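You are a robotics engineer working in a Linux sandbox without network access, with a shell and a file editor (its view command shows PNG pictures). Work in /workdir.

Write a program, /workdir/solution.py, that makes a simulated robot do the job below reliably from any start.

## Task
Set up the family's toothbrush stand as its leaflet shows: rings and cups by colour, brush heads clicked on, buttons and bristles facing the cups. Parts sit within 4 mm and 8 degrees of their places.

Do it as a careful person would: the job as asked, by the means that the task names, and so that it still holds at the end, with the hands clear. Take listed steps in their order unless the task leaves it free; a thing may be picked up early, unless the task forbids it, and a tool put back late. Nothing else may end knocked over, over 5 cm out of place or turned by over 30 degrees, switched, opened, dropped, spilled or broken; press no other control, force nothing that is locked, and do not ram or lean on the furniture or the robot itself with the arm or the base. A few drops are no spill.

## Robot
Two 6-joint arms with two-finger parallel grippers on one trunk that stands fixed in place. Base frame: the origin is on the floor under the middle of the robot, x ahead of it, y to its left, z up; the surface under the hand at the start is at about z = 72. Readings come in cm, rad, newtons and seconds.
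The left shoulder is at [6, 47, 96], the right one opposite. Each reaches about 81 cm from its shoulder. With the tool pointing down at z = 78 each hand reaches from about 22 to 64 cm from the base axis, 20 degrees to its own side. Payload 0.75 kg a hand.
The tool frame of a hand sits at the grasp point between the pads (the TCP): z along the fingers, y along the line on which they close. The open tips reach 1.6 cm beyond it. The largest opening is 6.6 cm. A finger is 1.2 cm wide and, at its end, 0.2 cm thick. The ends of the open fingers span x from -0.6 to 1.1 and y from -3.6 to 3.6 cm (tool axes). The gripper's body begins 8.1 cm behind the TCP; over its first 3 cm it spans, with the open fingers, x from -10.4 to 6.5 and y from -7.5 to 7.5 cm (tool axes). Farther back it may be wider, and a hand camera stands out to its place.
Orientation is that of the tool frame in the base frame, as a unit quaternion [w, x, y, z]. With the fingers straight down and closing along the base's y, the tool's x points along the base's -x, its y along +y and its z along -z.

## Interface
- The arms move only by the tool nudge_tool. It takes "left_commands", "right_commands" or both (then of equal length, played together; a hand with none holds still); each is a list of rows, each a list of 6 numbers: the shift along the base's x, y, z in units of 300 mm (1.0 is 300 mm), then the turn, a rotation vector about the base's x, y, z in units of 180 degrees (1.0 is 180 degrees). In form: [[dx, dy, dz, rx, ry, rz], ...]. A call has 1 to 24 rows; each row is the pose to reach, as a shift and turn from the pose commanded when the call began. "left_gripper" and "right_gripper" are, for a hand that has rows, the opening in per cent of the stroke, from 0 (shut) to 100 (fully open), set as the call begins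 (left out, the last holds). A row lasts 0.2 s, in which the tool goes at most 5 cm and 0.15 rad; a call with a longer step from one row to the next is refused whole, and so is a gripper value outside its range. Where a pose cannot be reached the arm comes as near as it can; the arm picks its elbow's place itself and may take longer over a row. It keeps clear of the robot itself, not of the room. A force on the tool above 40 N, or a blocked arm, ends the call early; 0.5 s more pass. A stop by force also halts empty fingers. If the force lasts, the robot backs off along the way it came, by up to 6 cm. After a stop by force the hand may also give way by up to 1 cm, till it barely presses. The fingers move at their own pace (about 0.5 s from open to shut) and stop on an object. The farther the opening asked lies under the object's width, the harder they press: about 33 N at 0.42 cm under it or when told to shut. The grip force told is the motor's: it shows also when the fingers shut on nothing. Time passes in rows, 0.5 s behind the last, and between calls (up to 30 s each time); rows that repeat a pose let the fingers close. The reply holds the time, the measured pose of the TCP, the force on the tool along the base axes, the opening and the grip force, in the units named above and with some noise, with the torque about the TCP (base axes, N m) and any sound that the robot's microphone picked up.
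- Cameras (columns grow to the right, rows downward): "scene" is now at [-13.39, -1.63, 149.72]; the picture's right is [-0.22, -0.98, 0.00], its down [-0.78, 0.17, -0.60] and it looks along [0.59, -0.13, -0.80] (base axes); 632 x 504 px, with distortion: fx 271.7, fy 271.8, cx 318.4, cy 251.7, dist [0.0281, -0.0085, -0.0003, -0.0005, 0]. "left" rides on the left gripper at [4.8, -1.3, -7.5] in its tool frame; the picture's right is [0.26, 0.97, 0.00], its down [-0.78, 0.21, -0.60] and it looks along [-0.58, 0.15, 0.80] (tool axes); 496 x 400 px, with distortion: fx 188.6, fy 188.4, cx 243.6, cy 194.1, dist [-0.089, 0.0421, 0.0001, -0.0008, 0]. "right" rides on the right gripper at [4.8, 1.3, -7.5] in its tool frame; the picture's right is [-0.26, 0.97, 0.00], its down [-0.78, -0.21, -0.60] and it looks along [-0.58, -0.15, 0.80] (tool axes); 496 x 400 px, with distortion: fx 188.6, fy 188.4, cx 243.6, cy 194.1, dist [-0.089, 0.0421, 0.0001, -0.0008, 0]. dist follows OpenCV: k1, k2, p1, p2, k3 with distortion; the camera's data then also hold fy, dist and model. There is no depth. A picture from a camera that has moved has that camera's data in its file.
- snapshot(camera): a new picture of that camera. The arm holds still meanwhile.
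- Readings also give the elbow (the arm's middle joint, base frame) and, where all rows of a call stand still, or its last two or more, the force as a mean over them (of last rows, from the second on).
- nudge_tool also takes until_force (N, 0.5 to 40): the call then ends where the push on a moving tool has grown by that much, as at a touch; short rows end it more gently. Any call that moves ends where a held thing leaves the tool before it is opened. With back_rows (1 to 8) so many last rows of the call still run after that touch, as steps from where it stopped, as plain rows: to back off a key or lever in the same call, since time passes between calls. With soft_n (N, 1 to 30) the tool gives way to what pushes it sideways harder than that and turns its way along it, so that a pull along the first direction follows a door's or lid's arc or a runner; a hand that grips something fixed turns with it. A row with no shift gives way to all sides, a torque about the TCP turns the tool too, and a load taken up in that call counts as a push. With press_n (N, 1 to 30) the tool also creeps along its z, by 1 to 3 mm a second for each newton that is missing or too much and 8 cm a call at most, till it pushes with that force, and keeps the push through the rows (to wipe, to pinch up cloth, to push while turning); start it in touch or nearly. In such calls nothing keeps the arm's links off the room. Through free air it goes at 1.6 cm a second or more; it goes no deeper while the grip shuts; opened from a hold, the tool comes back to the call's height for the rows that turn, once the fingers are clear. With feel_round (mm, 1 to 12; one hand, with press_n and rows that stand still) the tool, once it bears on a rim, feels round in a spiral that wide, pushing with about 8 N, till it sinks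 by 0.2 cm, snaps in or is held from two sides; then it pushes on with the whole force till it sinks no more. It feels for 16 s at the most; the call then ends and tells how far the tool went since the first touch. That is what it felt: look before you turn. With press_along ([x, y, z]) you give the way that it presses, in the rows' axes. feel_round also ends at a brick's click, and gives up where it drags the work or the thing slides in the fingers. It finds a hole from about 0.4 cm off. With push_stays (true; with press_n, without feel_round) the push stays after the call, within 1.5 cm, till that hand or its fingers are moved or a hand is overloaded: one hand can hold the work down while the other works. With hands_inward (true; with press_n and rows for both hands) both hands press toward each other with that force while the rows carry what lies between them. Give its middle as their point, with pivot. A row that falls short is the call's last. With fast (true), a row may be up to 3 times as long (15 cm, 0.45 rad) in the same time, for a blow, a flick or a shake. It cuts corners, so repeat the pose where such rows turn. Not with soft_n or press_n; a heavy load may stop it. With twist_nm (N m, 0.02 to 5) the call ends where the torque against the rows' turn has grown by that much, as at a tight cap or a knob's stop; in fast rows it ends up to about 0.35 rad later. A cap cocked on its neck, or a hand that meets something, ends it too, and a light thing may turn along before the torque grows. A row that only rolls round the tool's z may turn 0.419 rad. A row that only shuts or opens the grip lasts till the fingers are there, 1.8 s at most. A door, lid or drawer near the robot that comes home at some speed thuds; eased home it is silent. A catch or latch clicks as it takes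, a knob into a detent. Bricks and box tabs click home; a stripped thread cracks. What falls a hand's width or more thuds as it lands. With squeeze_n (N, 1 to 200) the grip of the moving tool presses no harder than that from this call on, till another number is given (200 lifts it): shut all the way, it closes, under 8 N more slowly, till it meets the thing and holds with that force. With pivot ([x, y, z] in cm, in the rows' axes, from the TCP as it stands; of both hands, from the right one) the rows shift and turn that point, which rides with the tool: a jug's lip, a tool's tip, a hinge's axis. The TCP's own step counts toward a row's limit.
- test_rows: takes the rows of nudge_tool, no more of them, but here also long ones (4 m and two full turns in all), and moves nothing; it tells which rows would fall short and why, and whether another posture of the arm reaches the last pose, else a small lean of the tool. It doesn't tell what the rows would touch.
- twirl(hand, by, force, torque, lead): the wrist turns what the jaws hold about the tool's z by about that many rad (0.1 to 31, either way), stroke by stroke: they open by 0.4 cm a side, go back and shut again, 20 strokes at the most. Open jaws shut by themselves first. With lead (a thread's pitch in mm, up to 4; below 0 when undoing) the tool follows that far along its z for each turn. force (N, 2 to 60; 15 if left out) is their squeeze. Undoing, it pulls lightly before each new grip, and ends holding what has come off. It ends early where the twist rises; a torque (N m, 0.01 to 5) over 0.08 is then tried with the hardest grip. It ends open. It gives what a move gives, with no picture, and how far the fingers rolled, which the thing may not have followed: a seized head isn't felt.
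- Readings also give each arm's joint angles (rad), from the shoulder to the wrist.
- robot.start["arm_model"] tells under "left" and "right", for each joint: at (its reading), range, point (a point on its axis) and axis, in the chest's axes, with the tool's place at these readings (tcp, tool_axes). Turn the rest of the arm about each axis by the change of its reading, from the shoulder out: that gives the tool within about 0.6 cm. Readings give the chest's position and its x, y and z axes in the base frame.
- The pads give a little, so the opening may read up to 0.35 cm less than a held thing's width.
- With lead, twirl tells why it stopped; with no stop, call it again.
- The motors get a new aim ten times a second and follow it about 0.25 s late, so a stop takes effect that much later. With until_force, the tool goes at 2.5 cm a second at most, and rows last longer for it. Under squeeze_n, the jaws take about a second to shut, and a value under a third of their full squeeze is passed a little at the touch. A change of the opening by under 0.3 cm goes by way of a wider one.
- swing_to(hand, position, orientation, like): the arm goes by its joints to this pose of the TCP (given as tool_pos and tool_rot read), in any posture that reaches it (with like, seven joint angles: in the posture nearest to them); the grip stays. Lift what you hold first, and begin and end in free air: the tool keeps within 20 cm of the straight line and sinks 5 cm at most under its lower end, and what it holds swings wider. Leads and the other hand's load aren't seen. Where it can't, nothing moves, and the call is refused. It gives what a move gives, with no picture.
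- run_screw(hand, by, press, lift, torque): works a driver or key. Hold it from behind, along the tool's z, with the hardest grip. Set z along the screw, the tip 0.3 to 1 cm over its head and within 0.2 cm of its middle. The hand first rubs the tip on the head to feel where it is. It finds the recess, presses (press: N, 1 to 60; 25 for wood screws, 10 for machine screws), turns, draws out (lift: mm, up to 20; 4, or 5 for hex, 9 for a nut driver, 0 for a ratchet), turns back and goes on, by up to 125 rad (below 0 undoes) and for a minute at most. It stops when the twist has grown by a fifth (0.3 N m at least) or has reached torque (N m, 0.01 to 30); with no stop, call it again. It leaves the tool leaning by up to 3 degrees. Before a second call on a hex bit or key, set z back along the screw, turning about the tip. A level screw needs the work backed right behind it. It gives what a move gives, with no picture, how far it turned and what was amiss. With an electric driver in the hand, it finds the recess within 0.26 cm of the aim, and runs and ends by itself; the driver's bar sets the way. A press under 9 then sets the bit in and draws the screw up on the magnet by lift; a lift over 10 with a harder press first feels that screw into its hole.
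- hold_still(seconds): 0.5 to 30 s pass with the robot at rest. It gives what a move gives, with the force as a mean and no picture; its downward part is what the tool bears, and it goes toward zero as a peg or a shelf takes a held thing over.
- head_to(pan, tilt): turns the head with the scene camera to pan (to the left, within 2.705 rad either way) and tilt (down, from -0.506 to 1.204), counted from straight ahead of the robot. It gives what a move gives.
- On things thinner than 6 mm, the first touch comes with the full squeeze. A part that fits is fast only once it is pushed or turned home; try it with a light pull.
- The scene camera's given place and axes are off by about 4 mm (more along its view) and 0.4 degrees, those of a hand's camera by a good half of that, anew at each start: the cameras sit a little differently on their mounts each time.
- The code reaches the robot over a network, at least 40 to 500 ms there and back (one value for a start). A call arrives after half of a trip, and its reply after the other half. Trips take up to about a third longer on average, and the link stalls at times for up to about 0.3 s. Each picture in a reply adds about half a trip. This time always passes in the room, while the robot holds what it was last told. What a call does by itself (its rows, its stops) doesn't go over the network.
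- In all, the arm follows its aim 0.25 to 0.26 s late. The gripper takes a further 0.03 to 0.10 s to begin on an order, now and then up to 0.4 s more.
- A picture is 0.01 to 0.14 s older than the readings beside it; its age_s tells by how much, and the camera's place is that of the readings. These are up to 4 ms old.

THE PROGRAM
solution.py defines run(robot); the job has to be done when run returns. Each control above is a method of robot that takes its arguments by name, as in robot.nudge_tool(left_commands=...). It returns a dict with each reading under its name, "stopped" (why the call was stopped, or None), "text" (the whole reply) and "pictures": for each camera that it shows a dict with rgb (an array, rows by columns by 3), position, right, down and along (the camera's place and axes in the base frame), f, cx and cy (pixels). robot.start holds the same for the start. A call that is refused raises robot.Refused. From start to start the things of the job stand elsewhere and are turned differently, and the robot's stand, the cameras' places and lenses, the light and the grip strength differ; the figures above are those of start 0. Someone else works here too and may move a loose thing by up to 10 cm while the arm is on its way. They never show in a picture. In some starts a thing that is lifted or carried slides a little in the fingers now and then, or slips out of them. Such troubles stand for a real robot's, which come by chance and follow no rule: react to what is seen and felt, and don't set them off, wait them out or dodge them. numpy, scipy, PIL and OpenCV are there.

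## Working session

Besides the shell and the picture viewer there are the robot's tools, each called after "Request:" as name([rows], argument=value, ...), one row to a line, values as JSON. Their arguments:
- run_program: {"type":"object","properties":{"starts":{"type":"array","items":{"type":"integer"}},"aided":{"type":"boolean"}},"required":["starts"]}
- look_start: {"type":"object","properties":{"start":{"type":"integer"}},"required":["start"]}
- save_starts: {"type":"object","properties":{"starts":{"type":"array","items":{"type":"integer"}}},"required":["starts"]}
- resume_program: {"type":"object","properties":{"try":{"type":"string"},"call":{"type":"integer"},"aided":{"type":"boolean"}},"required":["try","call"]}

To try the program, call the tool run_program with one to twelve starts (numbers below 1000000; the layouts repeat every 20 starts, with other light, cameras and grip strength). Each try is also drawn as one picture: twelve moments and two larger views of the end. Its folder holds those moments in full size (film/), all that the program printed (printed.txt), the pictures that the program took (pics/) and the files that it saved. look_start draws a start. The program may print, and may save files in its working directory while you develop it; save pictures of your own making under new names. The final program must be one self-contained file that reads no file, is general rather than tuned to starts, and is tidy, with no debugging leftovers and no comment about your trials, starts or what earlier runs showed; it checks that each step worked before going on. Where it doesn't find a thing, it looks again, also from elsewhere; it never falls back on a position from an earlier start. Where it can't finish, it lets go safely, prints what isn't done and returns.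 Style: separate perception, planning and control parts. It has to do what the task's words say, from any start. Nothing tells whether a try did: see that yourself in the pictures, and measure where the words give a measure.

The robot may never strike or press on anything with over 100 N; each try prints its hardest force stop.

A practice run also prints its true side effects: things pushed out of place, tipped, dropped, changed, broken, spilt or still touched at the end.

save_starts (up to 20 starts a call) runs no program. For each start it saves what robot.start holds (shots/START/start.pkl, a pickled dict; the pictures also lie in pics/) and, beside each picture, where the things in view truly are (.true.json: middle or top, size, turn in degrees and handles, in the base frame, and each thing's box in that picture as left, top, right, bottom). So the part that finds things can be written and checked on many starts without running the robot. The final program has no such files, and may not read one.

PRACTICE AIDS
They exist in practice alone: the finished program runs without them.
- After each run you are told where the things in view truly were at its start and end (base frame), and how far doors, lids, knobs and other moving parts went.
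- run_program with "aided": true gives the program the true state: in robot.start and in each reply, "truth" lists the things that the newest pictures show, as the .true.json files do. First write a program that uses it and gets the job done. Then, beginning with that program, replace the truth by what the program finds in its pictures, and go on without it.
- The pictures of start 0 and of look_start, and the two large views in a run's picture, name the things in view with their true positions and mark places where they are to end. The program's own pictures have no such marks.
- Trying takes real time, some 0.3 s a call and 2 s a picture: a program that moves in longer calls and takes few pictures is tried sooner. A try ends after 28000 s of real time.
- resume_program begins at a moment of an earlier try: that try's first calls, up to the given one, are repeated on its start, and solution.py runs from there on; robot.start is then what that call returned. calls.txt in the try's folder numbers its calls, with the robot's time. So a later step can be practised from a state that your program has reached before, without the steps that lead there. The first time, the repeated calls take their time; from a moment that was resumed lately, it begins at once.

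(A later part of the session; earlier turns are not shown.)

```bash
cd /workdir; cat src/e_find.py
```

```text
# ======================================================================================
# Perception: finding the stand and the parts
# ======================================================================================

def balance_colours(views):
    """Sets each eye's gain so that the tray's grey mat looks the same to all."""
    middle = np.array([(x, y, 72.5) for x in range(32, 52) for y in range(-18, 19)], float)
    for eye in {view.eye for view in views}:
        rgb = np.vstack([sample(v.rgb, v.project(middle[v.sees(middle)])) for v in views if v.eye is eye]).astype(float)
        grey = rgb[(rgb[:, 0] < 1.08 * rgb[:, 2]) & (np.ptp(rgb, axis=1) < 0.25 * rgb[:, 1]) & (rgb[:, 1] > 55)]
        if len(grey) > 50:
            darker = grey[grey[:, 1] < 1.25 * np.percentile(grey[:, 1], 35)]
            eye.gain = np.array([108, 113, 118]) / darker[:, 1].mean() / np.median(darker / darker[:, 1:2], axis=0)


def resting(shape, turn):
    """The pose in which a shape, turned about so, rests on the level z = 0 with its middle over the origin."""
    across = np.cross(UP, turn[:, 2])
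    turns = [rotation(across * pitch) @ turn for pitch in rad(np.arange(-8, 9))]
    turn = min(turns, key=lambda t: t[2] @ shape.middle - (shape.cloud @ t[2]).min())
    return make_pose(np.r_[-turn[:2] @ shape.middle, -(shape.cloud @ turn[2]).min()], turn)


def contrast(within, round_about):
    return within / within.sum() - round_about / round_about.sum()


class Votes:
    """For each cell of a grid over the table, the share of the views that see each tint there."""

    CELL = 0.45

    def __init__(self, views, floor, layers):
        """floor gives the height of the lowest layer at the grid's points."""
        x, y = np.meshgrid(np.arange(18, 82, self.CELL), np.arange(-58, 54, self.CELL), indexing="ij")
        self.base = np.stack([x, y, 0 * x], -1)
        self.base[..., 2] = floor(self.base)
        self.cells = self.base + UP * self.CELL * np.arange(layers)[:, None, None, None]
        counts = np.zeros((len(TINTS),) + self.cells.shape[:3], np.uint8)
        for view in views:
            tints = np.array([view.tints_at(layer) for layer in self.cells])
            for index, count in enumerate(counts):
                count += tints == index
        self.seen = len(views) - counts[0]
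        self.shares = {name: count / (self.seen + np.float32(0.7)) for name, count in zip(TINTS, counts)}

    def match(self, tint, kernel):
        return sum(cv2.filter2D(layer, -1, weights, borderType=cv2.BORDER_REPLICATE)
                   for layer, weights in zip(self.shares[tint], kernel) if weights.any())

    def offsets(self, reach, layers):
        steps = np.arange(-int(reach / self.CELL), int(reach / self.CELL) + 1) * self.CELL
        z, x, y = np.meshgrid(np.arange(layers) * self.CELL, steps, steps, indexing="ij")
        return np.stack([x, y, z], -1)

    def candidates(self, shape, tint, poses, count):
        """The best places for a shape that is of the tint within and of other tints round about."""
        scores = []
        for pose in poses:
            local = apply(inverse(pose), self.offsets(shape.extent + 1.5, len(self.cells)) + UP * self.CELL)
            distance = shape.distance(local)
            within = (distance < 0.02) & (local[..., 2] > shape.plain[0]) & (local[..., 2] < shape.plain[1])
            round_about = (distance > 0.45) & (distance < 1.2)
            if shape is RING and pose[2, 2] > 0.9:
                within &= distance > -0.6
                round_about[2:] = False
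            scores.append(self.match(tint, contrast(within, round_about)))
        best, which = np.max(scores, axis=0), np.argmax(scores, axis=0)
        peaks = np.argwhere(best >= cv2.dilate(best, np.ones((7, 7))))
        peaks = sorted(map(tuple, peaks), key=lambda cell: -best[cell])[:count]
        return [(best[cell], shifted(poses[which[cell]], self.base[cell] - UP * self.CELL)) for cell in peaks]

    def forget(self, part):
        near = np.linalg.norm(self.base[..., :2] - part.middle[:2], axis=-1) < part.shape.extent + 1
        cells = np.zeros(self.seen.shape, bool)
        cells[:, near] = part.distance(self.cells[:, near]) < 0.6
        self.shares[part.colour][cells] = 0

    def clutter(self, world):
        """Points on what else stands about: holders on the tray, cloths beside it and the leaflet behind it."""
        inside, local = world.inside_tray(self.base), apply(inverse(world.stand), self.base)
        holders = (self.shares["wood"][1] > 0.5) & (inside > 1.2) & ~world.on_stand(self.base, 1.0)
        cloths = (sum(self.shares[tint][2] for tint in COLOURS) > 0.72) & (inside < -1)
        leaflet = (self.shares["pale"][1] > 0.7) & (inside < -2) & (local[..., 0] > 5) & (np.abs(local[..., 1]) < 20)
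        for part in world.known():
            cloths &= part.distance(self.cells[2]) > 2
            leaflet &= part.distance(self.cells[1]) > 1.5
        leaflet = cv2.morphologyEx(leaflet.astype(np.uint8), cv2.MORPH_OPEN, np.ones((1, 9))) > 0
        leaflet &= ~np.roll(leaflet, 1, axis=0)
        lean = UP + 0.2 * world.stand[:3, 0]
        points = np.vstack([self.cells[1][holders], self.cells[5][cloths]] + [self.base[leaflet] + lean * z for z in range(22)])
        return points[np.unique(np.floor(points / 0.9), axis=0, return_index=True)[1]]


def find_stand(world, views):
    """Finds the stand by its rows of coloured labels and socket rims, and then the tray's outline."""
    votes = Votes(views, lambda points: 71.0, 15)
    x, y, _ = np.moveaxis(votes.offsets(3.5, 1)[0], -1, 0)
    label, rim, marks = np.maximum(np.abs(x) - 0.6, np.abs(y) - 2.2), np.abs(np.hypot(x, y) - 1.77) - 0.2, []
    for colour, place in zip(COLOURS, STAND.PLACES):
        for edge, ahead, lift in ((label, STAND.LABELS, 0), (rim, 0, 2)):
            kernel = contrast(edge < 0, (edge > 0.4) & (edge < 1))
            answer = [cv2.filter2D(layer, -1, kernel) for layer in votes.shares[colour][lift:lift + 13]]
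            marks.append((np.array([ahead, place, 0]), np.sqrt(np.maximum(answer, 0))))
    best = (0, None)
    for yaw in rad(np.arange(-36, 37, 2)):
        score = np.mean([np.roll(answer, np.rint(-rotation(UP * yaw) @ spot / votes.CELL).astype(int)[:2], axis=(1, 2))
                         for spot, answer in marks], axis=0)
        cell = np.unravel_index(score.argmax(), score.shape)
        if score[cell] > best[0]:
            best = score[cell], upright(votes.cells[cell] - UP * STAND.DECK, yaw)
    fit = Fit(STAND, best[1], views, freedom(0.3, (0, 0, 0.025))) if best[0] > 0.2 else None
    print("stand", best[0], fit and fit.support)  #DBG
    if not fit or fit.support < 0.3:
        raise Trouble("the stand wasn't found")
    world.stand = fit.pose
    votes = Votes(views, lambda points: world.stand[2, 3] + STAND.TRAY, 1)
    mat = (votes.shares["mat"][0] > 0.3) | world.on_stand(votes.base)
    mat = cv2.morphologyEx(mat.astype(np.uint8), cv2.MORPH_OPEN, np.ones((5, 5)))
    _, regions, sizes, _ = cv2.connectedComponentsWithStats(mat)
    local = apply(inverse(world.stand), votes.base[regions == 1 + sizes[1:, cv2.CC_STAT_AREA].argmax()])
    low, high = np.percentile(local, [0.3, 99.7], axis=0)
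    world.tray, world.tray_size = world.stand @ make_pose((low + high) / 2), (high - low)[:2] / 2 + 1.15


def best_views(views, pose, shape, screens, count=7):
    points = apply(pose, shape.cloud[::max(1, len(shape.cloud) // 20)])
    worth = [v.sees(points, screens).mean() * v.focal / np.linalg.norm(v.position - points.mean(axis=0)) for v in views]
    return [views[i] for i in np.argsort(worth)[::-1][:count] if worth[i] > 0]


def screens_near(world, pose, *but):
    return [world] + [p for p in world.known(*but) if np.linalg.norm((p.middle - pose[:3, 3])[:2]) < 16]


def find_front(fit, shape, views, screens, least):
    """Turns a fit to the shape's mark, if the views show it at least so well."""
    if shape.mark and fit.count:
        turned, fit.mark = turn_to_mark(shape, fit.pose, [fit.aligned(view) for view in views], screens)
        if fit.mark > least:
            fit.pose = turned
    return fit


def perches(world, shape, pose):
    """Other poses that a part found about at pose may have: at the tray's edge, a ring may lean on it or lie beside it."""
    middle = apply(pose, shape.middle)
    if shape is RING and abs(world.inside_tray(middle)) < 2:
        local = apply(inverse(world.tray), middle)
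        axis = np.argmax(np.abs(local[:2]) - world.tray_size)
        hinge = np.cross(UP, world.tray[:3, axis]) * np.sign(local[axis])
        for level, lean in ((STAND.TRAY, 0), (STAND.TABLE, 0), (STAND.TABLE, rad(27)), (STAND.TABLE, rad(42))):
            height = world.stand[2, 3] + level + shape.radius * np.sin(lean) + shape.middle[2] * np.cos(lean)
            yield make_pose((*middle[:2], height), rotation(hinge * lean)) @ make_pose(-shape.middle)


def play_of(world, part, pose, doubt, front):
    """The freedom of a part that rests about at pose."""
    shape = part.shape
    level = lean_of(pose) < 0.06 and (part.seated or not world.on_stand(pose[:3, 3], shape.radius))
    if shape is RING:
        level &= abs(world.inside_tray(pose[:3, 3])) > 1.5
        return freedom((doubt, doubt, 0.06 if level else 0.5 * doubt), np.array([1, 1, 0]) * (0.01 if level else 0.4 * doubt), pose[:3, :3])
    if level:
        return freedom((doubt, doubt, 0.06), (0.008, 0.008, 0.8 * doubt * (shape is TUBE and front)))
    return freedom(doubt, 0.3 * doubt * np.array([1, 1, 2 * (shape is TUBE and front)]), pose[:3, :3])


def locate(world, part, pose, views, doubt=0.3, front=True):
    """Fits a part that rests about at pose."""
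    shape, screens = part.shape, screens_near(world, pose, part)
    views = best_views(views, pose, shape, screens)
    fits = [Fit(shape, start, views, play_of(world, part, start, doubt, front), screens=screens)
            for start in (pose, *perches(world, shape, pose))]
    fit = max(fits, key=lambda fit: fit.support + 0.03 * (fit is fits[0] and part.pose is pose))
    level = min(world.stand[2, 3] + np.array([STAND.TRAY, STAND.TABLE]), key=lambda z: abs(z - fit.pose[2, 3]))
    if shape is RING and lean_of(fit.pose) < 0.22 and abs(level - fit.pose[2, 3]) < 0.6:
        flat = upright((*apply(fit.pose, shape.middle)[:2], level))
        fit = Fit(shape, flat, views, freedom((doubt, doubt, 0.06), (0.01, 0.01, 0)), screens=screens)
        fit.pose[2, 3] = max(fit.pose[2, 3], level - 0.1)
    return find_front(fit, shape, views, screens, 0.02) if front else fit


def locate_near(world, part, view):
    """Fits a part before the hand.  How a ring leans is not told by one view against all the others."""
    fit = locate(world, part, part.pose, [view], 0.15 if part.seated else 0.25, front=False)
    if part.shape is RING and misfit(RING, fit.pose, part.pose).lean > 0.25 and fit.support > 0.25:
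        part.views.append(view)
        return locate(world, part, part.pose, part.views)
    return fit


def farther(world, ring, views):
    """How much farther from the last of these views a ring is than the ground under it is thought to be."""
    fit = Fit(RING, ring.pose, views, freedom(0.5, (0.005, 0.005, 0)), screens=screens_near(world, ring.pose, ring))
    ray = unit(ring.middle - views[-1].position)
    return ray * np.clip((fit.pose - ring.pose)[:3, 3] @ ray, 0, 0.5) * (fit.support > 0.55)


def locate_held(world, part, tool, gripped, views):
    """Fits a part between the fingers, where it may have slid down or swung about their axis since it was gripped.

    Also tells whether it plainly lies otherwise than it did then.
    """
    across, both = tool[:3, 1], len(views) > 1
    upward = unit(UP - across * across[2])
    columns = freedom((0.18 if both else 0.08, 0.08, 0.35), (0.012, 0.12 if both and part.shape is not HEAD else 0.04, 0.012),
                      np.c_[np.cross(across, upward), across, upward])
    if part.shape is TUBE and both:
        columns = np.c_[columns, np.r_[0, 0, 0, 0.1 * part.pose[:3, 2]]]
    options = dict(pivot=apply(tool, (0.3, 0, 0.6)), screens=screens_near(world, part.pose, part))
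    first = patient_fit(part.shape, tool @ gripped, views, columns, **options)
    slides = (0, 1, 2, 3, 4.2) if part.shape in (HANDLE, TUBE) and lean_of(part.pose) < 0.6 else (0,)
    others = [Fit(part.shape, shifted(part.pose, -slide * part.pose[:3, 2]), views, columns, **options) for slide in slides]
    best = max(others, key=lambda fit: fit.support + 0.015 * (fit is others[0]))
    DEBUG["slides"] = [first] + others  #DBG
    return best if best.support > first.support + 0.04 else first, both and best.support > first.support + 0.08


def roll_of_held(pose, view):
    """By how much a held head is turned about its axis from this pose, as the hand's own camera sees it; None if it can't."""
    if abs(bearing_of(view, pose)) > rad(38):
        return None
    view = view.moved(np.zeros(3), 0.001)
    view.blocked, view.screens = np.zeros_like(view.blocked), []
    fit = Fit(HEAD, pose, [view], freedom((0.02, 0.08, 0.02), (0.015, 0.005, 0.015), view.tool[:3, :3]), pivot=apply(pose, UP * 1.5))
    turned, merit = turn_to_mark(HEAD, fit.pose, [view], reach=rad(20))
    return yaw_of(inverse(fit.pose) @ turned) if merit > 0.7 else None


def locate_goal(world, part, views):
    """Where the part's place is by these views, the views aligned on what bears it, and whether that may be there at all."""
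    handle, goal = world.bearer(part), world.goal(part)
    point, screens, doubts = goal[:3, 3], screens_near(world, goal, handle), [view.doubt for view in views]
    if handle:
        columns = freedom(0.25, (0.008, 0.008, 0))
        fit = Fit(HANDLE, handle.pose, views, columns, screens=screens)
        shift, moved = triangulate(HANDLE, handle.pose, views, doubts, point, screens)
        other = Fit(HANDLE, shifted(handle.pose, shift), moved, columns, screens=screens, search=False)
        fit, views = (other, moved) if other.support > fit.support else (fit, views)
    else:
        fit = Fit(STAND, world.stand, views, freedom(0.25, (0, 0, 0.006)), pivot=point, screens=screens)
    print("   goal fit %.2f n %d spread %.2f" % (fit.support, fit.count, fit.spread), (world.goal(part, bearer=fit.pose) - goal)[:3, 3].round(2), [s.round(2) for s in fit.slips.values()], handle and fit is other)  #DBG
    if fit.support < 0.25:
        return goal, views, not handle or fit.support > 0.2 or fit.count < 60
    shift, views = 0, [fit.aligned(view) for view in views]
    if part.shape is HANDLE:
        shift, views = triangulate(STAND.socket(part.place), fit.pose, views, doubts, point, screens)
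        shift -= UP * STAND.RIM
        print("   socket", shift.round(2))  #DBG
    return shifted(world.goal(part, bearer=fit.pose), shift), views, True


def locate_seated(world, part, views):
    """Fits a part that should sit in its place; its pose is told as it lies to what bears it."""
    goal, views, _ = locate_goal(world, part, [view.moved(np.zeros(3), 0.2) for view in views])
    screens = screens_near(world, goal, part)
    lean = {RING: 0.1, HEAD: 0.015 if part.clicked else 0.05}.get(part.shape, 0.02)
    columns = freedom(0.2, (lean, lean, 0.1 * (part.shape is TUBE)))
    fit = patient_fit(part.shape, upright(goal[:3, 3], yaw_of(part.pose)), views, columns, screens=screens)
    find_front(fit, part.shape, views, screens, 0.3)
    fit.pose = shifted(fit.pose, (world.goal(part) - goal)[:3, 3])
    return fit


def presence(world, part, view):
    """The share of a part's outline that a view shows in the part's tint; None if the view can't tell."""
    shape = part.shape
    cloud = shape.cloud[(shape.cloud[:, 2] >= shape.plain[0]) & (shape.cloud[:, 2] <= min(shape.plain[1], SHOULDER))]
    points = apply(part.pose, cloud[::max(1, len(cloud) // 60)])
    seen = view.sees(points, [world] + world.known(part))
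    if seen.mean() < 0.6 or np.linalg.norm(view.position - part.middle) > view.focal * shape.radius / (6 if view.eye.chain else 1.8):
        return None
    tinted = cv2.dilate((view.tints == TINTS.index(part.colour)).astype(np.uint8), np.ones((3, 3)))
    return sample(tinted, view.project(points[seen]), cv2.INTER_NEAREST).mean()


def gone(world, parts, views):
    """Those of the parts that these views should show and don't."""
    shares = {part: [share for view in views if (share := presence(world, part, view)) is not None] for part in parts}
    if any(s and min(s) < 0.5 for s in shares.values()): print("   presence", " ".join("%s%s:%s" % (p.shape.kind[:2], p.colour[0].upper() * (p.colour != "pale"), "/".join("%.0f" % (x * 10) for x in s)) for p, s in shares.items() if s and min(s) < 0.5))  #DBG
    return [part for part, seen in shares.items() if seen and max(seen) < 0.25]


def standing_poses(shape):
    return [upright((0, 0, 0), rad(yaw)) for yaw in (range(0, 180, 20) if shape is TUBE else [0])]


def lying_poses(shape):
    return [resting(shape, rotation(UP * rad(yaw)) @ rotation([0, np.pi / 2, 0])) for yaw in range(0, 360, 15)]


class Flanks:
    """How well one view shows edges along both sides of a rod that runs through each of some points."""

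    def __init__(self, view, points, radius):
        grey = cv2.GaussianBlur(view.rgb.mean(axis=2, dtype=np.float32), (0, 0), 1.0)
        self.gradient = np.dstack([cv2.Scharr(grey, cv2.CV_32F, dx, 1 - dx, scale=1 / 32) for dx in (1, 0)])
        self.seen = view.sees(points) & (np.linalg.norm(points - view.position, axis=1) < view.focal / 4)
        points = points[self.seen]
        self.pixels, self.rays = view.project(points), unit(points - view.position)
        self.slopes = np.stack([view.project(points + radius * axis) - self.pixels for axis in np.eye(3)], -1)

    def along(self, axis):
        way = unit(self.slopes @ axis)
        side = (self.slopes @ unit(np.cross(axis, self.rays))[..., None])[..., 0]
        gx, gy = np.moveaxis(sample(self.gradient, [self.pixels + side, self.pixels - side]), -1, 0)
        clean = np.maximum(np.abs(gy * way[:, 0] - gx * way[:, 1]) - 1.5 * np.abs(gx * way[:, 0] + gy * way[:, 1]) - 0.5, 0)
        strength = np.zeros(len(self.seen))
        strength[self.seen] = np.sqrt((clean / (clean + 3)).prod(axis=0))
        return strength


def fallen_handles(world, views, count):
    """Likely poses of a handle whose colour doesn't set it off, as on the stand, or that lies propped up on something."""
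    votes = Votes(views, lambda points: world.stand[2, 3] + STAND.TABLE + 1, 16)
    room = (votes.shares["pale"] > 0.45) & (votes.cells[..., 2] > world.ground(votes.base) + 0.7) & (world.inside_tray(votes.base) > -6)
    cells, points, options = np.argwhere(room), votes.cells[room], []
    flanks = [Flanks(view, points, HANDLE.radius) for view in views]
    answer = np.zeros(room.shape, np.float32)
    for heading in rad(np.arange(0, 180, 6)):
        way = rotation(UP * heading)[:, 0]
        answer[room] = sum(each.along(way) for each in flanks) / (sum(each.seen for each in flanks) + 1.0)
        hopeful = np.argsort(-answer[room])[:len(points) // 5]
        for axis in unit(way + UP * np.arange(-0.56, 0.6, 0.08)[:, None]):
            steps = np.rint(np.outer(np.arange(-5, 6), np.roll(axis, 1)) / votes.CELL).astype(int)
            scores = answer[tuple(np.clip(cells[hopeful, None] + steps, 0, np.array(room.shape) - 1).T)].mean(axis=0)
            options += [(scores[i], points[hopeful[i]], axis) for i in np.argsort(-scores)[:12]]
    for _ in range(count):
        if options:
            score, point, axis = max(options, key=lambda option: option[0])
            options = [o for o in options if abs(o[2] @ axis) < 0.96 or np.linalg.norm(np.cross(o[1] - point, axis)) > 1.2]
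            print("  rod %.2f" % score, point.round(1), axis.round(2))  #DBG
            for way, offset in itertools.product((axis, -axis), (-1, 0, 1)):
                across = unit(np.cross(way, UP))
                yield make_pose(point - way * (SHOULDER / 2 + offset), np.c_[across, np.cross(way, across), way])


def apart(world, part, pose):
    """Whether no other part is known to be where this one would be."""
    return all(other.distance(apply(pose, part.shape.middle)) > 0 for other in world.known(part) if other is not world.bearer(part))


def weigh(world, part, score, pose, views):
    """How likely a part is about at a pose for which the colours give this score, and its fitted pose."""
    if score < 0.15:
        return 0, None
    fit = locate(world, part, pose, views)
    print("  cand", part, "%.2f sup %.2f mark %.2f n %d lean %.0f" % (score, fit.support, fit.mark, fit.count, np.degrees(lean_of(fit.pose))), fit.pose[:3, 3].round(1))  #DBG
    if fit.support < 0.3 or not apart(world, part, fit.pose):
        return 0, None
    return fit.merit + score / 2 - 0.2 * world.on_stand(pose[:3, 3]), fit.pose


def find_standing(world, part, votes, views):
    """The pose of a part that plainly stands on the tray or the table, or None."""
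    options = votes.candidates(part.shape, part.colour, standing_poses(part.shape), 6)
    fits = (weigh(world, part, score, pose, views) for score, pose in options if not world.on_stand(pose[:3, 3]))
    return next((pose for likelihood, pose in fits if likelihood > 0.65), None)


def find_anyhow(world, part, votes, views):
    """The likeliest pose of a part that may stand, lie or have dropped into its place, or None."""
    options = (votes.candidates(part.shape, part.colour, standing_poses(part.shape), 4)
               + votes.candidates(part.shape, part.colour, lying_poses(part.shape), 10))
    if world.has_place(part.shape, part.place):
        options.append((0.55, world.goal(part)))
    likelihood, pose = max((weigh(world, part, *option, views) for option in options), key=lambda fit: fit[0])
    return pose if likelihood > 0.52 else None


def find_fallen(world, part, votes, views):
    """The likeliest pose of a handle by its outline alone, or None."""
    fits = (locate(world, part, pose, views) for pose in (fallen_handles(world, views, 5) if part.shape is HANDLE else ()))
    fit = max((fit for fit in fits if apart(world, part, fit.pose)), key=lambda fit: fit.merit, default=None)
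    return fit.pose if fit and fit.merit > 0.44 else None


def find_parts(world, views):
    """Finds each loose part anew where it was or else anywhere, and notes what else is about."""
    for part in world.known():
        fit = locate(world, part, part.pose, views)
        print("  again", part, part.seated, "%.2f mark %.2f n %d" % (fit.support, fit.mark, fit.count))  #DBG
        if part.seated and fit.count > 60 and fit.support < 0.22:
            world.unseat(part)
        if not part.seated and fit.merit > 0.42 + 0.08 * world.on_stand(part.pose[:3, 3]):
            part.pose = fit.pose
        elif not part.seated:
            part.pose, part.faint, part.clicked = None, False, False
    votes = Votes(views, lambda points: world.ground(points) + Votes.CELL, 34)
    for part in world.known():
        votes.forget(part)
    for find, shape in itertools.product((find_standing, find_anyhow, find_fallen), (CUP, TUBE, HANDLE, HEAD, RING)):
        for part in world.parts:
            if part.shape is shape and part.pose is None:
                part.pose = find(world, part, votes, views)
                if part.pose is not None:
                    votes.forget(part)
    world.clutter = votes.clutter(world)
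```

```bash
cd /workdir; cat src/g_control.py; cat src/a_head.py; cat dev/t125.py; cat dev/t98.py; cat dev/dbg.py
```

```text
# ======================================================================================
# Control
# ======================================================================================

class Arm:
    """One arm's state, and the aims that make up for its sag and for the play of its sticking joints."""

    PLAY = np.array([4.3, 11.5, 8.3, 2.3, 1.9, 3.7]) / 1000
    SAG = np.array([0, 0.17, 0.17, 0.8, 0.43, 0.8]) / 1000
    STIFFNESS = np.array([100, 260, 235, 50, 100, 50]) * 100

    def __init__(self, side, start):
        self.side, self.hand = side, 1 if side == "left" else -1
        self.model = Chain(start["arm_model"][side], make_pose(start["chest position"], np.transpose(start["chest axes"])))
        self.read(start)
        self.eye = Eye(start["pictures"][side], self.model, self.model.forward(self.reading))
        self.aim, self.bias = self.reading.copy(), np.zeros(6)
        self.part = self.in_hand = self.gripped = None

    def read(self, reply):
        self.angles = reply[self.side + "_joint angles"]
        q = np.array(self.angles)[Chain.JOINTS]
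        self.reading = self.model.refine(make_pose(reply[self.side + "_tool_pos"], self.model.forward(q)[:3, :3]), q)
        self.opening, self.force = reply[self.side + "_opening"], np.array(reply[self.side + "_contact_force"])

    @property
    def chain(self):
        return self.eye.chain

    @property
    def joints(self):
        return self.reading + self.eye.zeros

    @property
    def tool(self):
        return self.chain.forward(self.joints)

    def screens(self, near):
        """What of this arm hides things from a camera; from afar its rough bulk will do."""
        hand = Hand(self.tool, self.opening)
        return [Balls(arm_balls(self.chain, self.joints)), hand if near else Balls(hand.balls())]

    def stance(self, x, y, z, heading, tilt, roll):
        """The joint angles for a pose that is given for the left arm, in degrees, and mirrored for the right one."""
        return self.chain.solve(make_pose((x, y * self.hand, z), hand_turn(*rad([heading * self.hand, tilt, roll * self.hand]))))

    def outward(self, point):
        return unit((point - self.chain.shoulder) * LEVEL)

    def slant(self, point):
        """A way down to a point on which each of the three big joints keeps turning."""
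        return 0.4 * self.outward(point) + 0.3 * self.hand * np.cross(self.outward(point), UP) - UP

    def rest_aim(self, q):
        """The aim under which the joints rest at q, in the middle of their play."""
        tool, points, axes = self.chain.frames(q)
        weights = ((points[2], 2), (points[4], 4), (apply(tool, (-2, 0, -11)), 6))
        moment = sum(np.cross(axes, place - points)[:, 2] * (np.arange(6) < joints) for place, joints in weights)
        return q - self.eye.zeros + self.SAG * moment + self.bias

    def aims(self, path):
        """The aims that lead along a path of joint angles, and the way that each joint last turns."""
        way, aims, reached = np.zeros(6), [], self.joints
        for q in path:
            moving = np.abs(q - reached) > 3e-4
            way, reached = np.where(moving, np.sign(q - reached), way), np.where(moving, q, reached)
            aims.append(np.clip(self.rest_aim(q) + way * self.PLAY, *(self.model.limits + [0.003, -0.003]).T))
        return aims, way


class Rig:
    """The robot's controls: joint paths, the grippers and the cameras."""

    def __init__(self, robot):
        self.robot, self.thud = robot, False
        self.arms = [Arm(side, robot.start) for side in SIDES]
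        self.head = Eye(robot.start["pictures"]["scene"])
        for arm in self.arms:
            self.anchor(arm)

    def other(self, arm):
        return self.arms[arm is self.arms[0]]

    def read(self, reply):
        self.thud |= "thud" in str(reply.get("heard"))
        for arm in self.arms:
            arm.read(reply)
            if arm.part:
                arm.part.pose = arm.tool @ arm.in_hand
                arm.part.clicked |= arm.part.shape is HEAD and "snap" in str(reply.get("heard"))
        DEBUG["t"] = reply["t"]  #DBG
        return reply

    def anchor(self, arm):
        """Gives the arm a known aim where it stands; rows count from the last aim."""
        arm.aim = arm.rest_aim(arm.joints)
        pose = arm.model.forward(arm.aim)
        quaternion = np.roll(Rotation.from_matrix(pose[:3, :3]).as_quat(), 1)
        try:
            self.read(self.robot.swing_to(hand=arm.side, position=pose[:3, 3].tolist(),
                                          orientation=quaternion.tolist(), like=list(arm.angles)))
        except self.robot.Refused:
            arm.aim = arm.rest_aim(arm.joints)

    def send(self, aims, **options):
        """Plays lists of aims, one for each arm named; returns the last reply."""
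        for arm, todo in aims.items():
            aims[arm] = []
            for a, b in zip([arm.aim] + todo, todo):
                step = difference(arm.model.forward(b), arm.model.forward(a))
                count = int(max(np.linalg.norm(step[:3]) / 4.6, np.linalg.norm(step[3:]) / 0.14)) + 1
                aims[arm] += list(np.linspace(a, b, count + 1)[1:])
        length = max(map(len, aims.values()))
        for chunk in np.array_split(np.arange(length), -(-length // 24)):
            for arm, todo in aims.items():
                begin, rows = arm.model.forward(arm.aim), [todo[min(i, len(todo) - 1)] for i in chunk]
                options[arm.side + "_commands"] = [
                    (difference(arm.model.forward(q), begin) / np.repeat([30, np.pi], 3)).tolist() for q in rows]
                arm.aim = rows[-1]
            reply = self.read(self.robot.nudge_tool(**options))
            if reply.get("heard"): print("   SOUND", reply["heard"])  #DBG
            if reply["stopped"] or "out of reach" in reply["text"]:
                print("STOP", reply["stopped"], [l for l in reply["text"].split("\n") if "reach" in l])  #DBG
                for arm in aims:
                    self.anchor(arm)
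                raise Doubt(f"the arm was stopped: {reply['stopped'] or 'out of reach'}")
        return reply

    def travel(self, routes, pace=2.4, free=True):
        """Moves arms through their joint waypoints, easing in and out, at about pace cm a row."""
        paths, lengths = {}, {}
        for arm, route in routes.items():
            corners = [arm.joints] + list(route)
            paths[arm] = np.vstack([corners[:1]] + [np.linspace(a, b, 5)[1:] for a, b in zip(corners, corners[1:])])
            tools = [arm.chain.forward(q) for q in paths[arm]]
            steps = np.array([difference(b, a) for a, b in zip(tools, tools[1:])])
            costs = np.c_[np.linalg.norm(steps[:, :3], axis=1), 28 * np.linalg.norm(steps[:, 3:], axis=1),
                          20 * np.abs(np.diff(paths[arm], axis=0))].max(axis=1)
            lengths[arm] = np.r_[0, np.cumsum(costs + 1e-9)]
        rows = max(length[-1] for length in lengths.values()) / pace + 2
        legs = int(rows / 19) + 1
        ease = (1 - np.cos(np.linspace(0, np.pi, int(rows / legs) + 1)[1:])) / 2
        for leg in range(legs):
            aims, ways = {}, {}
            for arm, length in lengths.items():
                marks = (leg + ease) / legs * length[-1]
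                aims[arm], ways[arm] = arm.aims(np.array([np.interp(marks, length, q) for q in paths[arm].T]).T)
                if leg == legs - 1:
                    aims[arm] += [aims[arm][-1]] * 2 + [arm.rest_aim(paths[arm][-1])]
            self.send(aims)
        for arm, path in paths.items():
            if free:
                arm.bias = np.clip(arm.bias + 0.5 * (path[-1] - arm.joints) * np.abs(ways[arm]), -0.03, 0.03)

    def straight(self, arm, goal, pace=1.0, free=True):
        """Moves the tool along a straight line to a pose."""
        start = arm.tool
        count = int(np.linalg.norm(difference(goal, start)[:3]) / 2) + 1
        route = arm.chain.solve(np.array([between(start, goal, (i + 1) / count) for i in range(count)]))
        if not np.isfinite(route).all() or np.abs(route[-1] - arm.joints).max() > 1.2:
            raise Trouble("a straight move is out of reach")
        self.travel({arm: route}, pace, free)

    def turn(self, arm, point, angle):
        """Turns the tool about the vertical through a point."""
        turns = [upright(point, share * angle) @ make_pose(-point) for share in np.linspace(0, 1, int(abs(angle) / 0.05) + 2)[1:]]
        route = arm.chain.solve(np.array(turns) @ arm.tool)
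        if not np.isfinite(route).all():
            raise Trouble("a turn is out of reach")
        self.travel({arm: route}, 0.6, free=False)

    def shift(self, arm, shifts):
        """Shifts the aim without turning it, which the arm follows more finely than a turn."""
        start = arm.model.forward(arm.aim)
        self.send({arm: [arm.model.refine(shifted(start, shift), arm.aim) for shift in shifts]})

    def glide(self, arm, point, target):
        """Brings a point that rides with the tool down to a target, unless something holds it back.

        It comes in on a slant, on which no joint has to turn back.
        """
        way, target = arm.slant(target), target - 0.1 * arm.outward(target)
        for left in (0.75, 0.5, 0.25, 0):
            miss = target - way * left - apply(arm.tool, point)
            self.shift(arm, [miss / 2, miss] + [miss + way * 0.1, miss + way * 0.1 - UP * 0.6] * (left == 0))
            print("   glide", left, ((apply(arm.tool, point) - target + way * left) * 10).round(1), arm.force)  #DBG
            if np.linalg.norm(target - way * left - apply(arm.tool, point)) > 1.25:
                break

    def presses(self, arm, point, forces):
        """Pushes straight down at a point that rides with the tool, and yields each of the forces once it is reached."""
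        give = -arm.chain.jacobian(arm.joints, apply(arm.tool, point))[2] / arm.STIFFNESS
        rest = arm.rest_aim(arm.joints) + np.sign(give) * arm.PLAY
        before, start = apply(arm.tool, point), arm.joints  #DBG
        for force in forces:
            self.send({arm: list(np.linspace(arm.aim, rest + give * force, 4)[1:])})
            print("   press", force, ((apply(arm.tool, point) - before) * 10).round(1), arm.force, ((arm.joints - start) * 1000).round(0), arm.part.clicked)  #DBG
            yield force

    def ease_off(self, arm):
        self.send({arm: list(np.linspace(arm.aim, arm.rest_aim(arm.joints), 6)[1:])})

    def grip(self, arm, opening, squeeze=200):
        share = float(np.clip(100 * opening / STROKE, 0, 100))
        self.send({arm: [arm.aim] * (7 if opening == 0 else 3)}, squeeze_n=squeeze, **{arm.side + "_gripper": share})

    def look(self, arm=None):
        """A picture from an arm's camera, or else from the head's."""
        side = arm.side if arm else "scene"
        picture = self.robot.snapshot(camera=side)["pictures"][side]
        if not arm:
            return View(picture, self.head)
        view = View(picture, arm.eye, arm.reading, arm.opening)
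        arm.reading = view.joints
        if arm.part:
            arm.part.pose = arm.tool @ arm.in_hand
        return view
"""Sets up the family toothbrush stand: handles, name rings, brush heads, toothpaste, cups.

Lengths are in cm and angles in rad.  A pose is a 4 x 4 matrix in the base frame.
"""
import copy
import itertools
from collections import Counter, namedtuple
from functools import cache, cached_property

import cv2
import numpy as np
from scipy.spatial import ConvexHull, KDTree
from scipy.spatial.distance import cdist
from scipy.spatial.transform import Rotation

exec(open('/workdir/dev/t98.py').read().split("if __name__")[0])
import re
for run in sys.argv[1:]:
    T=open('runs/'+run+'/log.txt').read()
    ms=re.findall(r'^head (\d) (\w+) (\w+) (\S+) .* (\d+)$',T,re.M);call=int(ms[0][4])
    L,arms,head,w=world_at('runs/'+run,call);A=list(arms.values())
    H=sorted((p for p in w.parts if p.shape is HEAD),key=lambda p:-p.middle[1]);print(run,[m[:4] for m in ms]);t=time.time()
    for p in H:
        pl=Planner(w,A,p);row=[]
        for place in range(4):
            plan=pl.direct(w.goal(p,place));row.append('%s%5.1f'%(plan.arm.side[0],plan.cost) if plan else '   -  ')
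        print('  y %.1f yaw %4.0f'%(p.middle[1],np.degrees(yaw_of(p.pose))),' | '.join(row))
    print('  %.0fs'%(time.time()-t))
exec(open('/workdir/dev/lib.py').read())
exec([l for l in open('/workdir/dev/dbg.py').read().split('\n\n\n') if l.startswith('def angles')][0])
def world_at(run,call):
    D=pickle.load(open(run+'/dumps.pkl','rb'));k=max(i for i,d in enumerate(D) if d['call']<=call);L,arms,head,w=replay(run,k);at(L,arms,call-1)
    for p,c in zip(w.parts,D[k]['clicked']):p.clicked=c
    if '019' in run:w.tray_size=w.tray_size+.25
    return L,arms,head,w
if __name__=='__main__':
  for run,call,place in (('0',351,2),('11',383,3),('11',439,3),('14',341,0),('14',248,1),('19',407,3)):
    L,arms,head,w=world_at('runs/019_start'+run,call);P=candidates(w,RING,place);t=time.time()
    for k in range(2):
        plan=plan_step(w,list(arms.values()),P,w.goal(P[0],place));tool=plan.part.pose@plan.pick.grasp;E=w.tray_edge()
        print(run,'inside %.2f lean %.0f'%(w.inside_tray(P[0].middle),np.degrees(lean_of(P[0].pose))),plan.part,plan.arm.side,plan.final,'%.1f'%plan.cost,angles(tool),'open %.1f edge gap %.2f'%(plan.pick.opening,(Hand(shifted(tool,-UP*.15),plan.pick.opening).distance(E[:,:3])-E[:,3]).min()),'%.0fs'%(time.time()-t))
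        plan.part.misses.append(tool)


DEBUG = {}
real_print = print


def print(*args):
    with open("log.txt", "a") as file:
        real_print(*args, file=file)


def angles(T):
    return 'h%.0f t%.0f%s' % (np.degrees(np.arctan2(-T[0, 1], T[1, 1])), np.degrees(np.arccos(-T[2, 2])), 'F' if T[2, 0] > .05 else '')


def dump(job, tag):
    import pickle
    w = job.world
    DEBUG.setdefault("dumps", []).append(dict(tag=tag, call=len(DEBUG["recorder"].log), stand=w.stand, tray=w.tray, tray_size=w.tray_size, clutter=w.clutter,
        parts=[(p.pose, p.place, p.seated) for p in w.parts], clicked=[p.clicked for p in w.parts], eyes=[(e.errors, e.gain) for e in [a.eye for a in job.rig.arms] + [job.rig.head]], bias=[a.bias for a in job.rig.arms]))
    pickle.dump(DEBUG["dumps"], open("dumps.pkl", "wb"))


def setback(job):
    DEBUG["setbacks"] = DEBUG.get("setbacks", 0) + 1
    print("   at", DEBUG["t"], len(DEBUG["recorder"].log))
    if DEBUG["setbacks"] > DEBUG.get("most", 10) or DEBUG["t"] > DEBUG.get("cap", 2900):
        raise RuntimeError("dev cap")
```

```bash
cd /workdir; grep -n "class Part" -A 175 src/bb_shapes.py
```

```text
263:class Part:
264-    """A thing of the job.  Its pose is None while it isn't found; place is its index on the stand.
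265-
266-    It is seated once it was seen to sit in its place, studied if its front was seen from close by before
267-    it was put there, and faint if a mere glance can't tell that it is there.  misses are the tool poses
268-    at which the fingers failed to get hold of it, and views those that tell best how a ring leans.
269-    """
270-
271-    def __init__(self, shape, colour, pose=None, place=None):
272-        self.shape, self.colour, self.pose, self.place = shape, colour, pose, place
273-        self.seated = self.clicked = self.studied = self.faint = False
274-        self.misses, self.views = [], []
275-
276-    def __str__(self):
277-        return self.shape.kind if self.colour == "pale" else f"{self.colour} {self.shape.kind}"
278-
279-    @property
280-    def middle(self):
281-        return apply(self.pose, self.shape.middle)
282-
283-    @property
284-    def cloud(self):
285-        return apply(self.pose, self.shape.cloud)
286-
287-    def distance(self, points):
288-        return self.shape.distance(apply(inverse(self.pose), points))
289-
290-    def hides(self, points, eye):
291-        back = inverse(self.pose)
292-        return self.shape.hides(apply(back, points), apply(back, eye))
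293-
294-
295-class World:
296-    """The stand, the tray, the parts, and points on everything else that stands about."""
297-
298-    def __init__(self):
299-        self.stand = self.tray = self.tray_size = None
300-        self.clutter = self.pins = np.zeros((0, 3))
301-        self.parts = ([Part(HANDLE, "pale") for _ in COLOURS] + [Part(RING, c, place=i) for i, c in enumerate(COLOURS)]
302-                      + [Part(HEAD, "pale") for _ in COLOURS] + [Part(TUBE, "orange", place=0)]
303-                      + [Part(CUP, c, place=i) for i, c in enumerate(COLOURS)])
304-
305-    def known(self, *but):
306-        return [part for part in self.parts if part.pose is not None and part not in but]
307-
308-    def seated(self, shape, place):
309-        return next((p for p in self.parts if p.shape is shape and p.seated and p.place == place), None)
310-
311-    def assign(self, part, place):
312-        for other in self.parts:
313-            if other.shape is part.shape and other.place == place:
314-                other.place = None
315-        part.place = place
316-
317-    def bearer(self, part):
318-        """The handle that a ring or a head goes on."""
319-        return self.seated(HANDLE, part.place) if part.shape in (RING, HEAD) else None
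320-
321-    def fixed(self, part):
322-        """A part and what turns with it."""
323-        return [part, self.bearer(part)] if part.clicked else [part]
324-
325-    def has_place(self, shape, place):
326-        """Whether all that has to be on a place before this shape is there."""
327-        return place is not None and all(self.seated(below, place) for below in {RING: [HANDLE], HEAD: [HANDLE, RING]}.get(shape, []))
328-
329-    def stack(self, part):
330-        """A part and the seated parts that make one brush with it, from the bottom up."""
331-        shapes = (HANDLE, RING, HEAD) if part.shape in (HANDLE, RING, HEAD) else (part.shape,)
332-        return list(filter(None, (part if shape is part.shape else self.seated(shape, part.place) for shape in shapes)))
333-
334-    def unseat(self, part):
335-        """Takes back that a part, and what sits on it, is in its place."""
336-        stack = self.stack(part)
337-        for each in stack[stack.index(part):]:
338-            each.seated = False
339-
340-    def on_stand(self, points, margin=0.0):
341-        return np.isfinite(STAND.top(apply(inverse(self.stand), points), margin))
342-
343-    def inside_tray(self, points):
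344-        """How far within the tray's edge the points lie."""
345-        return (self.tray_size - np.abs(apply(inverse(self.tray), points)[..., :2])).min(axis=-1)
346-
347-    def tray_edge(self):
348-        """Balls (x, y, z, radius) along the tray's edge."""
349-        corners = np.c_[(self.tray_size - 0.2) * [(1, 1), (-1, 1), (-1, -1), (1, -1), (1, 1)], np.full(5, -0.3)]
350-        points = apply(self.tray, join([line(a, b, 100) for a, b in itertools.pairwise(corners)])[0])
351-        return np.c_[points, np.full(len(points), 0.28)]
352-
353-    def ground(self, points, margin=0.0):
354-        """The height of the table, the tray or the stand under the points."""
355-        below = np.where(self.inside_tray(points) > -margin, STAND.TRAY, STAND.TABLE)
356-        return self.stand[2, 3] + np.maximum(below, STAND.top(apply(inverse(self.stand), points), margin))
357-
358-    def hides(self, points, eye):
359-        """Points in a socket or a well are out of sight."""
360-        return points[:, 2] < self.stand[2, 3] + STAND.top(apply(inverse(self.stand), points)) - 0.25
361-
362-    def goal(self, part, place=None, bearer=None):
363-        """Where a part comes to rest, by the pose of what bears it: its handle or else the stand.
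364-
365-        A head that has yet to click on is lined up with its handle, for from then on they turn as one.
366-        """
367-        place = part.place if place is None else place
368-        if part.shape in (RING, HEAD):
369-            handle = self.seated(HANDLE, place).pose if bearer is None else bearer
370-            if part.shape is HEAD and not part.clicked:
371-                return upright(apply(handle, UP * (NECK_TOP + CLICK)), yaw_of(handle))
372-            return upright(apply(handle, UP * (SHOULDER if part.shape is RING else NECK_TOP)), yaw_of(self.stand) + np.pi)
373-        y = STAND.PLACES[place]
374-        foot = {HANDLE: (0, y, STAND.SOCKET_FLOOR), TUBE: (0, 0, STAND.SOCKET_FLOOR), CUP: (STAND.WELLS, y, STAND.WELL_FLOOR)}
375-        return (self.stand if bearer is None else bearer) @ upright(foot[part.shape], np.pi)
```

```bash
cd /workdir; grep -n "def separation" -A 4 src/b_geometry.py; grep -n "class Trouble" -A 8 src/*.py; cat dev/sub.py; cat dev/t103.py; grep -h "study" runs/023_*/log.txt | awk '{print $2,$4,$6, $(NF-4),$(NF-2)}' | column -c 200
```

```text
71:def separation(a, b):
72-    return np.linalg.norm(a[:3, 3] - b[:3, 3])
73-
74-
75-def between(a, b, share):
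src/b_geometry.py:12:class Trouble(Exception):
src/b_geometry.py-13-    """A step did not go as planned."""
src/b_geometry.py-14-
src/b_geometry.py-15-
src/b_geometry.py-16-class Doubt(Trouble):
src/b_geometry.py-17-    """Things may not be where they are thought to be."""
src/b_geometry.py-18-
src/b_geometry.py-19-
src/b_geometry.py-20-def unit(v):
def sub(p,*pairs):
    p='/workdir/src/'+p;s=open(p).read()
    for a,b in pairs:
        assert s.count(a)==1,(p,a,s.count(a));s=s.replace(a,b)
    open(p,'w').write(s)
def cut(p,a,b,new):
    p='/workdir/src/'+p;s=open(p).read();i=s.index(a);j=s.index(b,i) if b else len(s)
    open(p,'w').write(s[:i]+new+s[j:])
# closed-loop smoke test of the task logic on a kinematic fake robot, perception stubbed by truth
exec(open('/workdir/dev/t30.py').read().split("if __name__")[0])
exec(open('/workdir/dev/dbg.py').read().split('def angles')[1].join(['def angles','']).split('def dump')[0])
import types
def dump(*a):pass
def setback(j):pass
DEBUG.update(t=0,recorder=types.SimpleNamespace(log=[]))
class Fake:
    class Refused(Exception):pass
    def __init__(s):
        s.start=st;s.q={a.side:a.reading.copy() for a in arms};s.model={a.side:a.model for a in arms};s.open={k:6.6 for k in SIDES};s.aim={k:v.copy() for k,v in s.q.items()};s.t=0;s.heard=None;s.job=None
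    def reply(s):
        r=dict(t=s.t,stopped=None,text='',heard=s.heard);s.heard=None
        for k in SIDES:
            if s.job:
                a=s.job.rig.arms[k=='right'];gap=s.aim[k]-a.rest_aim(s.q[k])+a.bias;s.q[k]=s.q[k]+gap-np.clip(gap,-a.PLAY,a.PLAY)
            q=s.q[k];r.update({k+'_joint angles':np.insert(q,2,0),k+'_tool_pos':s.model[k].forward(q)[:3,3],k+'_opening':s.open[k],k+'_contact_force':[0,0,0]})
        return r
    def swing_to(s,hand,position,orientation,like):
        s.aim[hand]=s.model[hand].refine(make_pose(position,Rotation.from_quat(np.roll(orientation,-1)).as_matrix()),s.q[hand]);return s.reply()
    def nudge_tool(s,**o):
        for k in SIDES:
            if k+'_commands' in o:
                T=s.model[k].forward(s.aim[k]);s.t+=.2*len(o[k+'_commands'])+.5
                for row in o[k+'_commands']:
                    s.aim[k]=s.model[k].refine(make_pose(T[:3,3]+np.array(row[:3])*30,rotation(np.array(row[3:])*np.pi)@T[:3,:3]),s.aim[k]);s.reply()
            if k+'_gripper' in o:s.open[k]=o[k+'_gripper']*.066 or s.width
        return s.reply()
    def snapshot(s,camera):
        p=dict(st['pictures'][camera])
        if camera!='scene':
            a=s.job.rig.arms[camera=='right'];T=a.model.forward(s.q[camera])@a.eye.mount;p.update(position=T[:3,3],right=T[:3,0],down=T[:3,1],along=T[:3,2])
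        return dict(pictures={camera:p})
def fit_of(pose):return types.SimpleNamespace(pose=pose.copy(),support=.7,mark=.9,count=100,spread=.1,merit=.88)
rng=np.random.default_rng(0)
locate=lambda w,p,pose,*a,**k:fit_of(pose)
locate_held=lambda w,p,tool,g,v:(fit_of(tool@g),False);DEBUG['slides']=[]
locate_goal=lambda w,p,v:(w.goal(p),v,True)
locate_seated=lambda w,p,v:fit_of(upright(w.goal(p)[:3,3],yaw_of(p.pose)+rng.normal()*.04))
gone=lambda *a:[]
_roll=roll_of_held
def roll_of_held(pose,view):_roll(pose,view);return .02
_take=Worker.take
def take(s,arm,part,access):R.width=width_at(part.shape,access.grasp);_take(s,arm,part,access)
Worker.take=take
_press=Rig.presses
def press(s,arm,point,forces):
    arm.part.clicked=rng.random()<.7;return _press(s,arm,point,forces[:1])
Rig.presses=press
R=Fake();job=Job(R);R.job=job;w=true_world(int(sys.argv[1]));job.world.__dict__.update(w.__dict__);job.scout.get_bearings=lambda:None;job.scout.search=lambda:None
print(job.do(),R.t)bash: column: command not found
```

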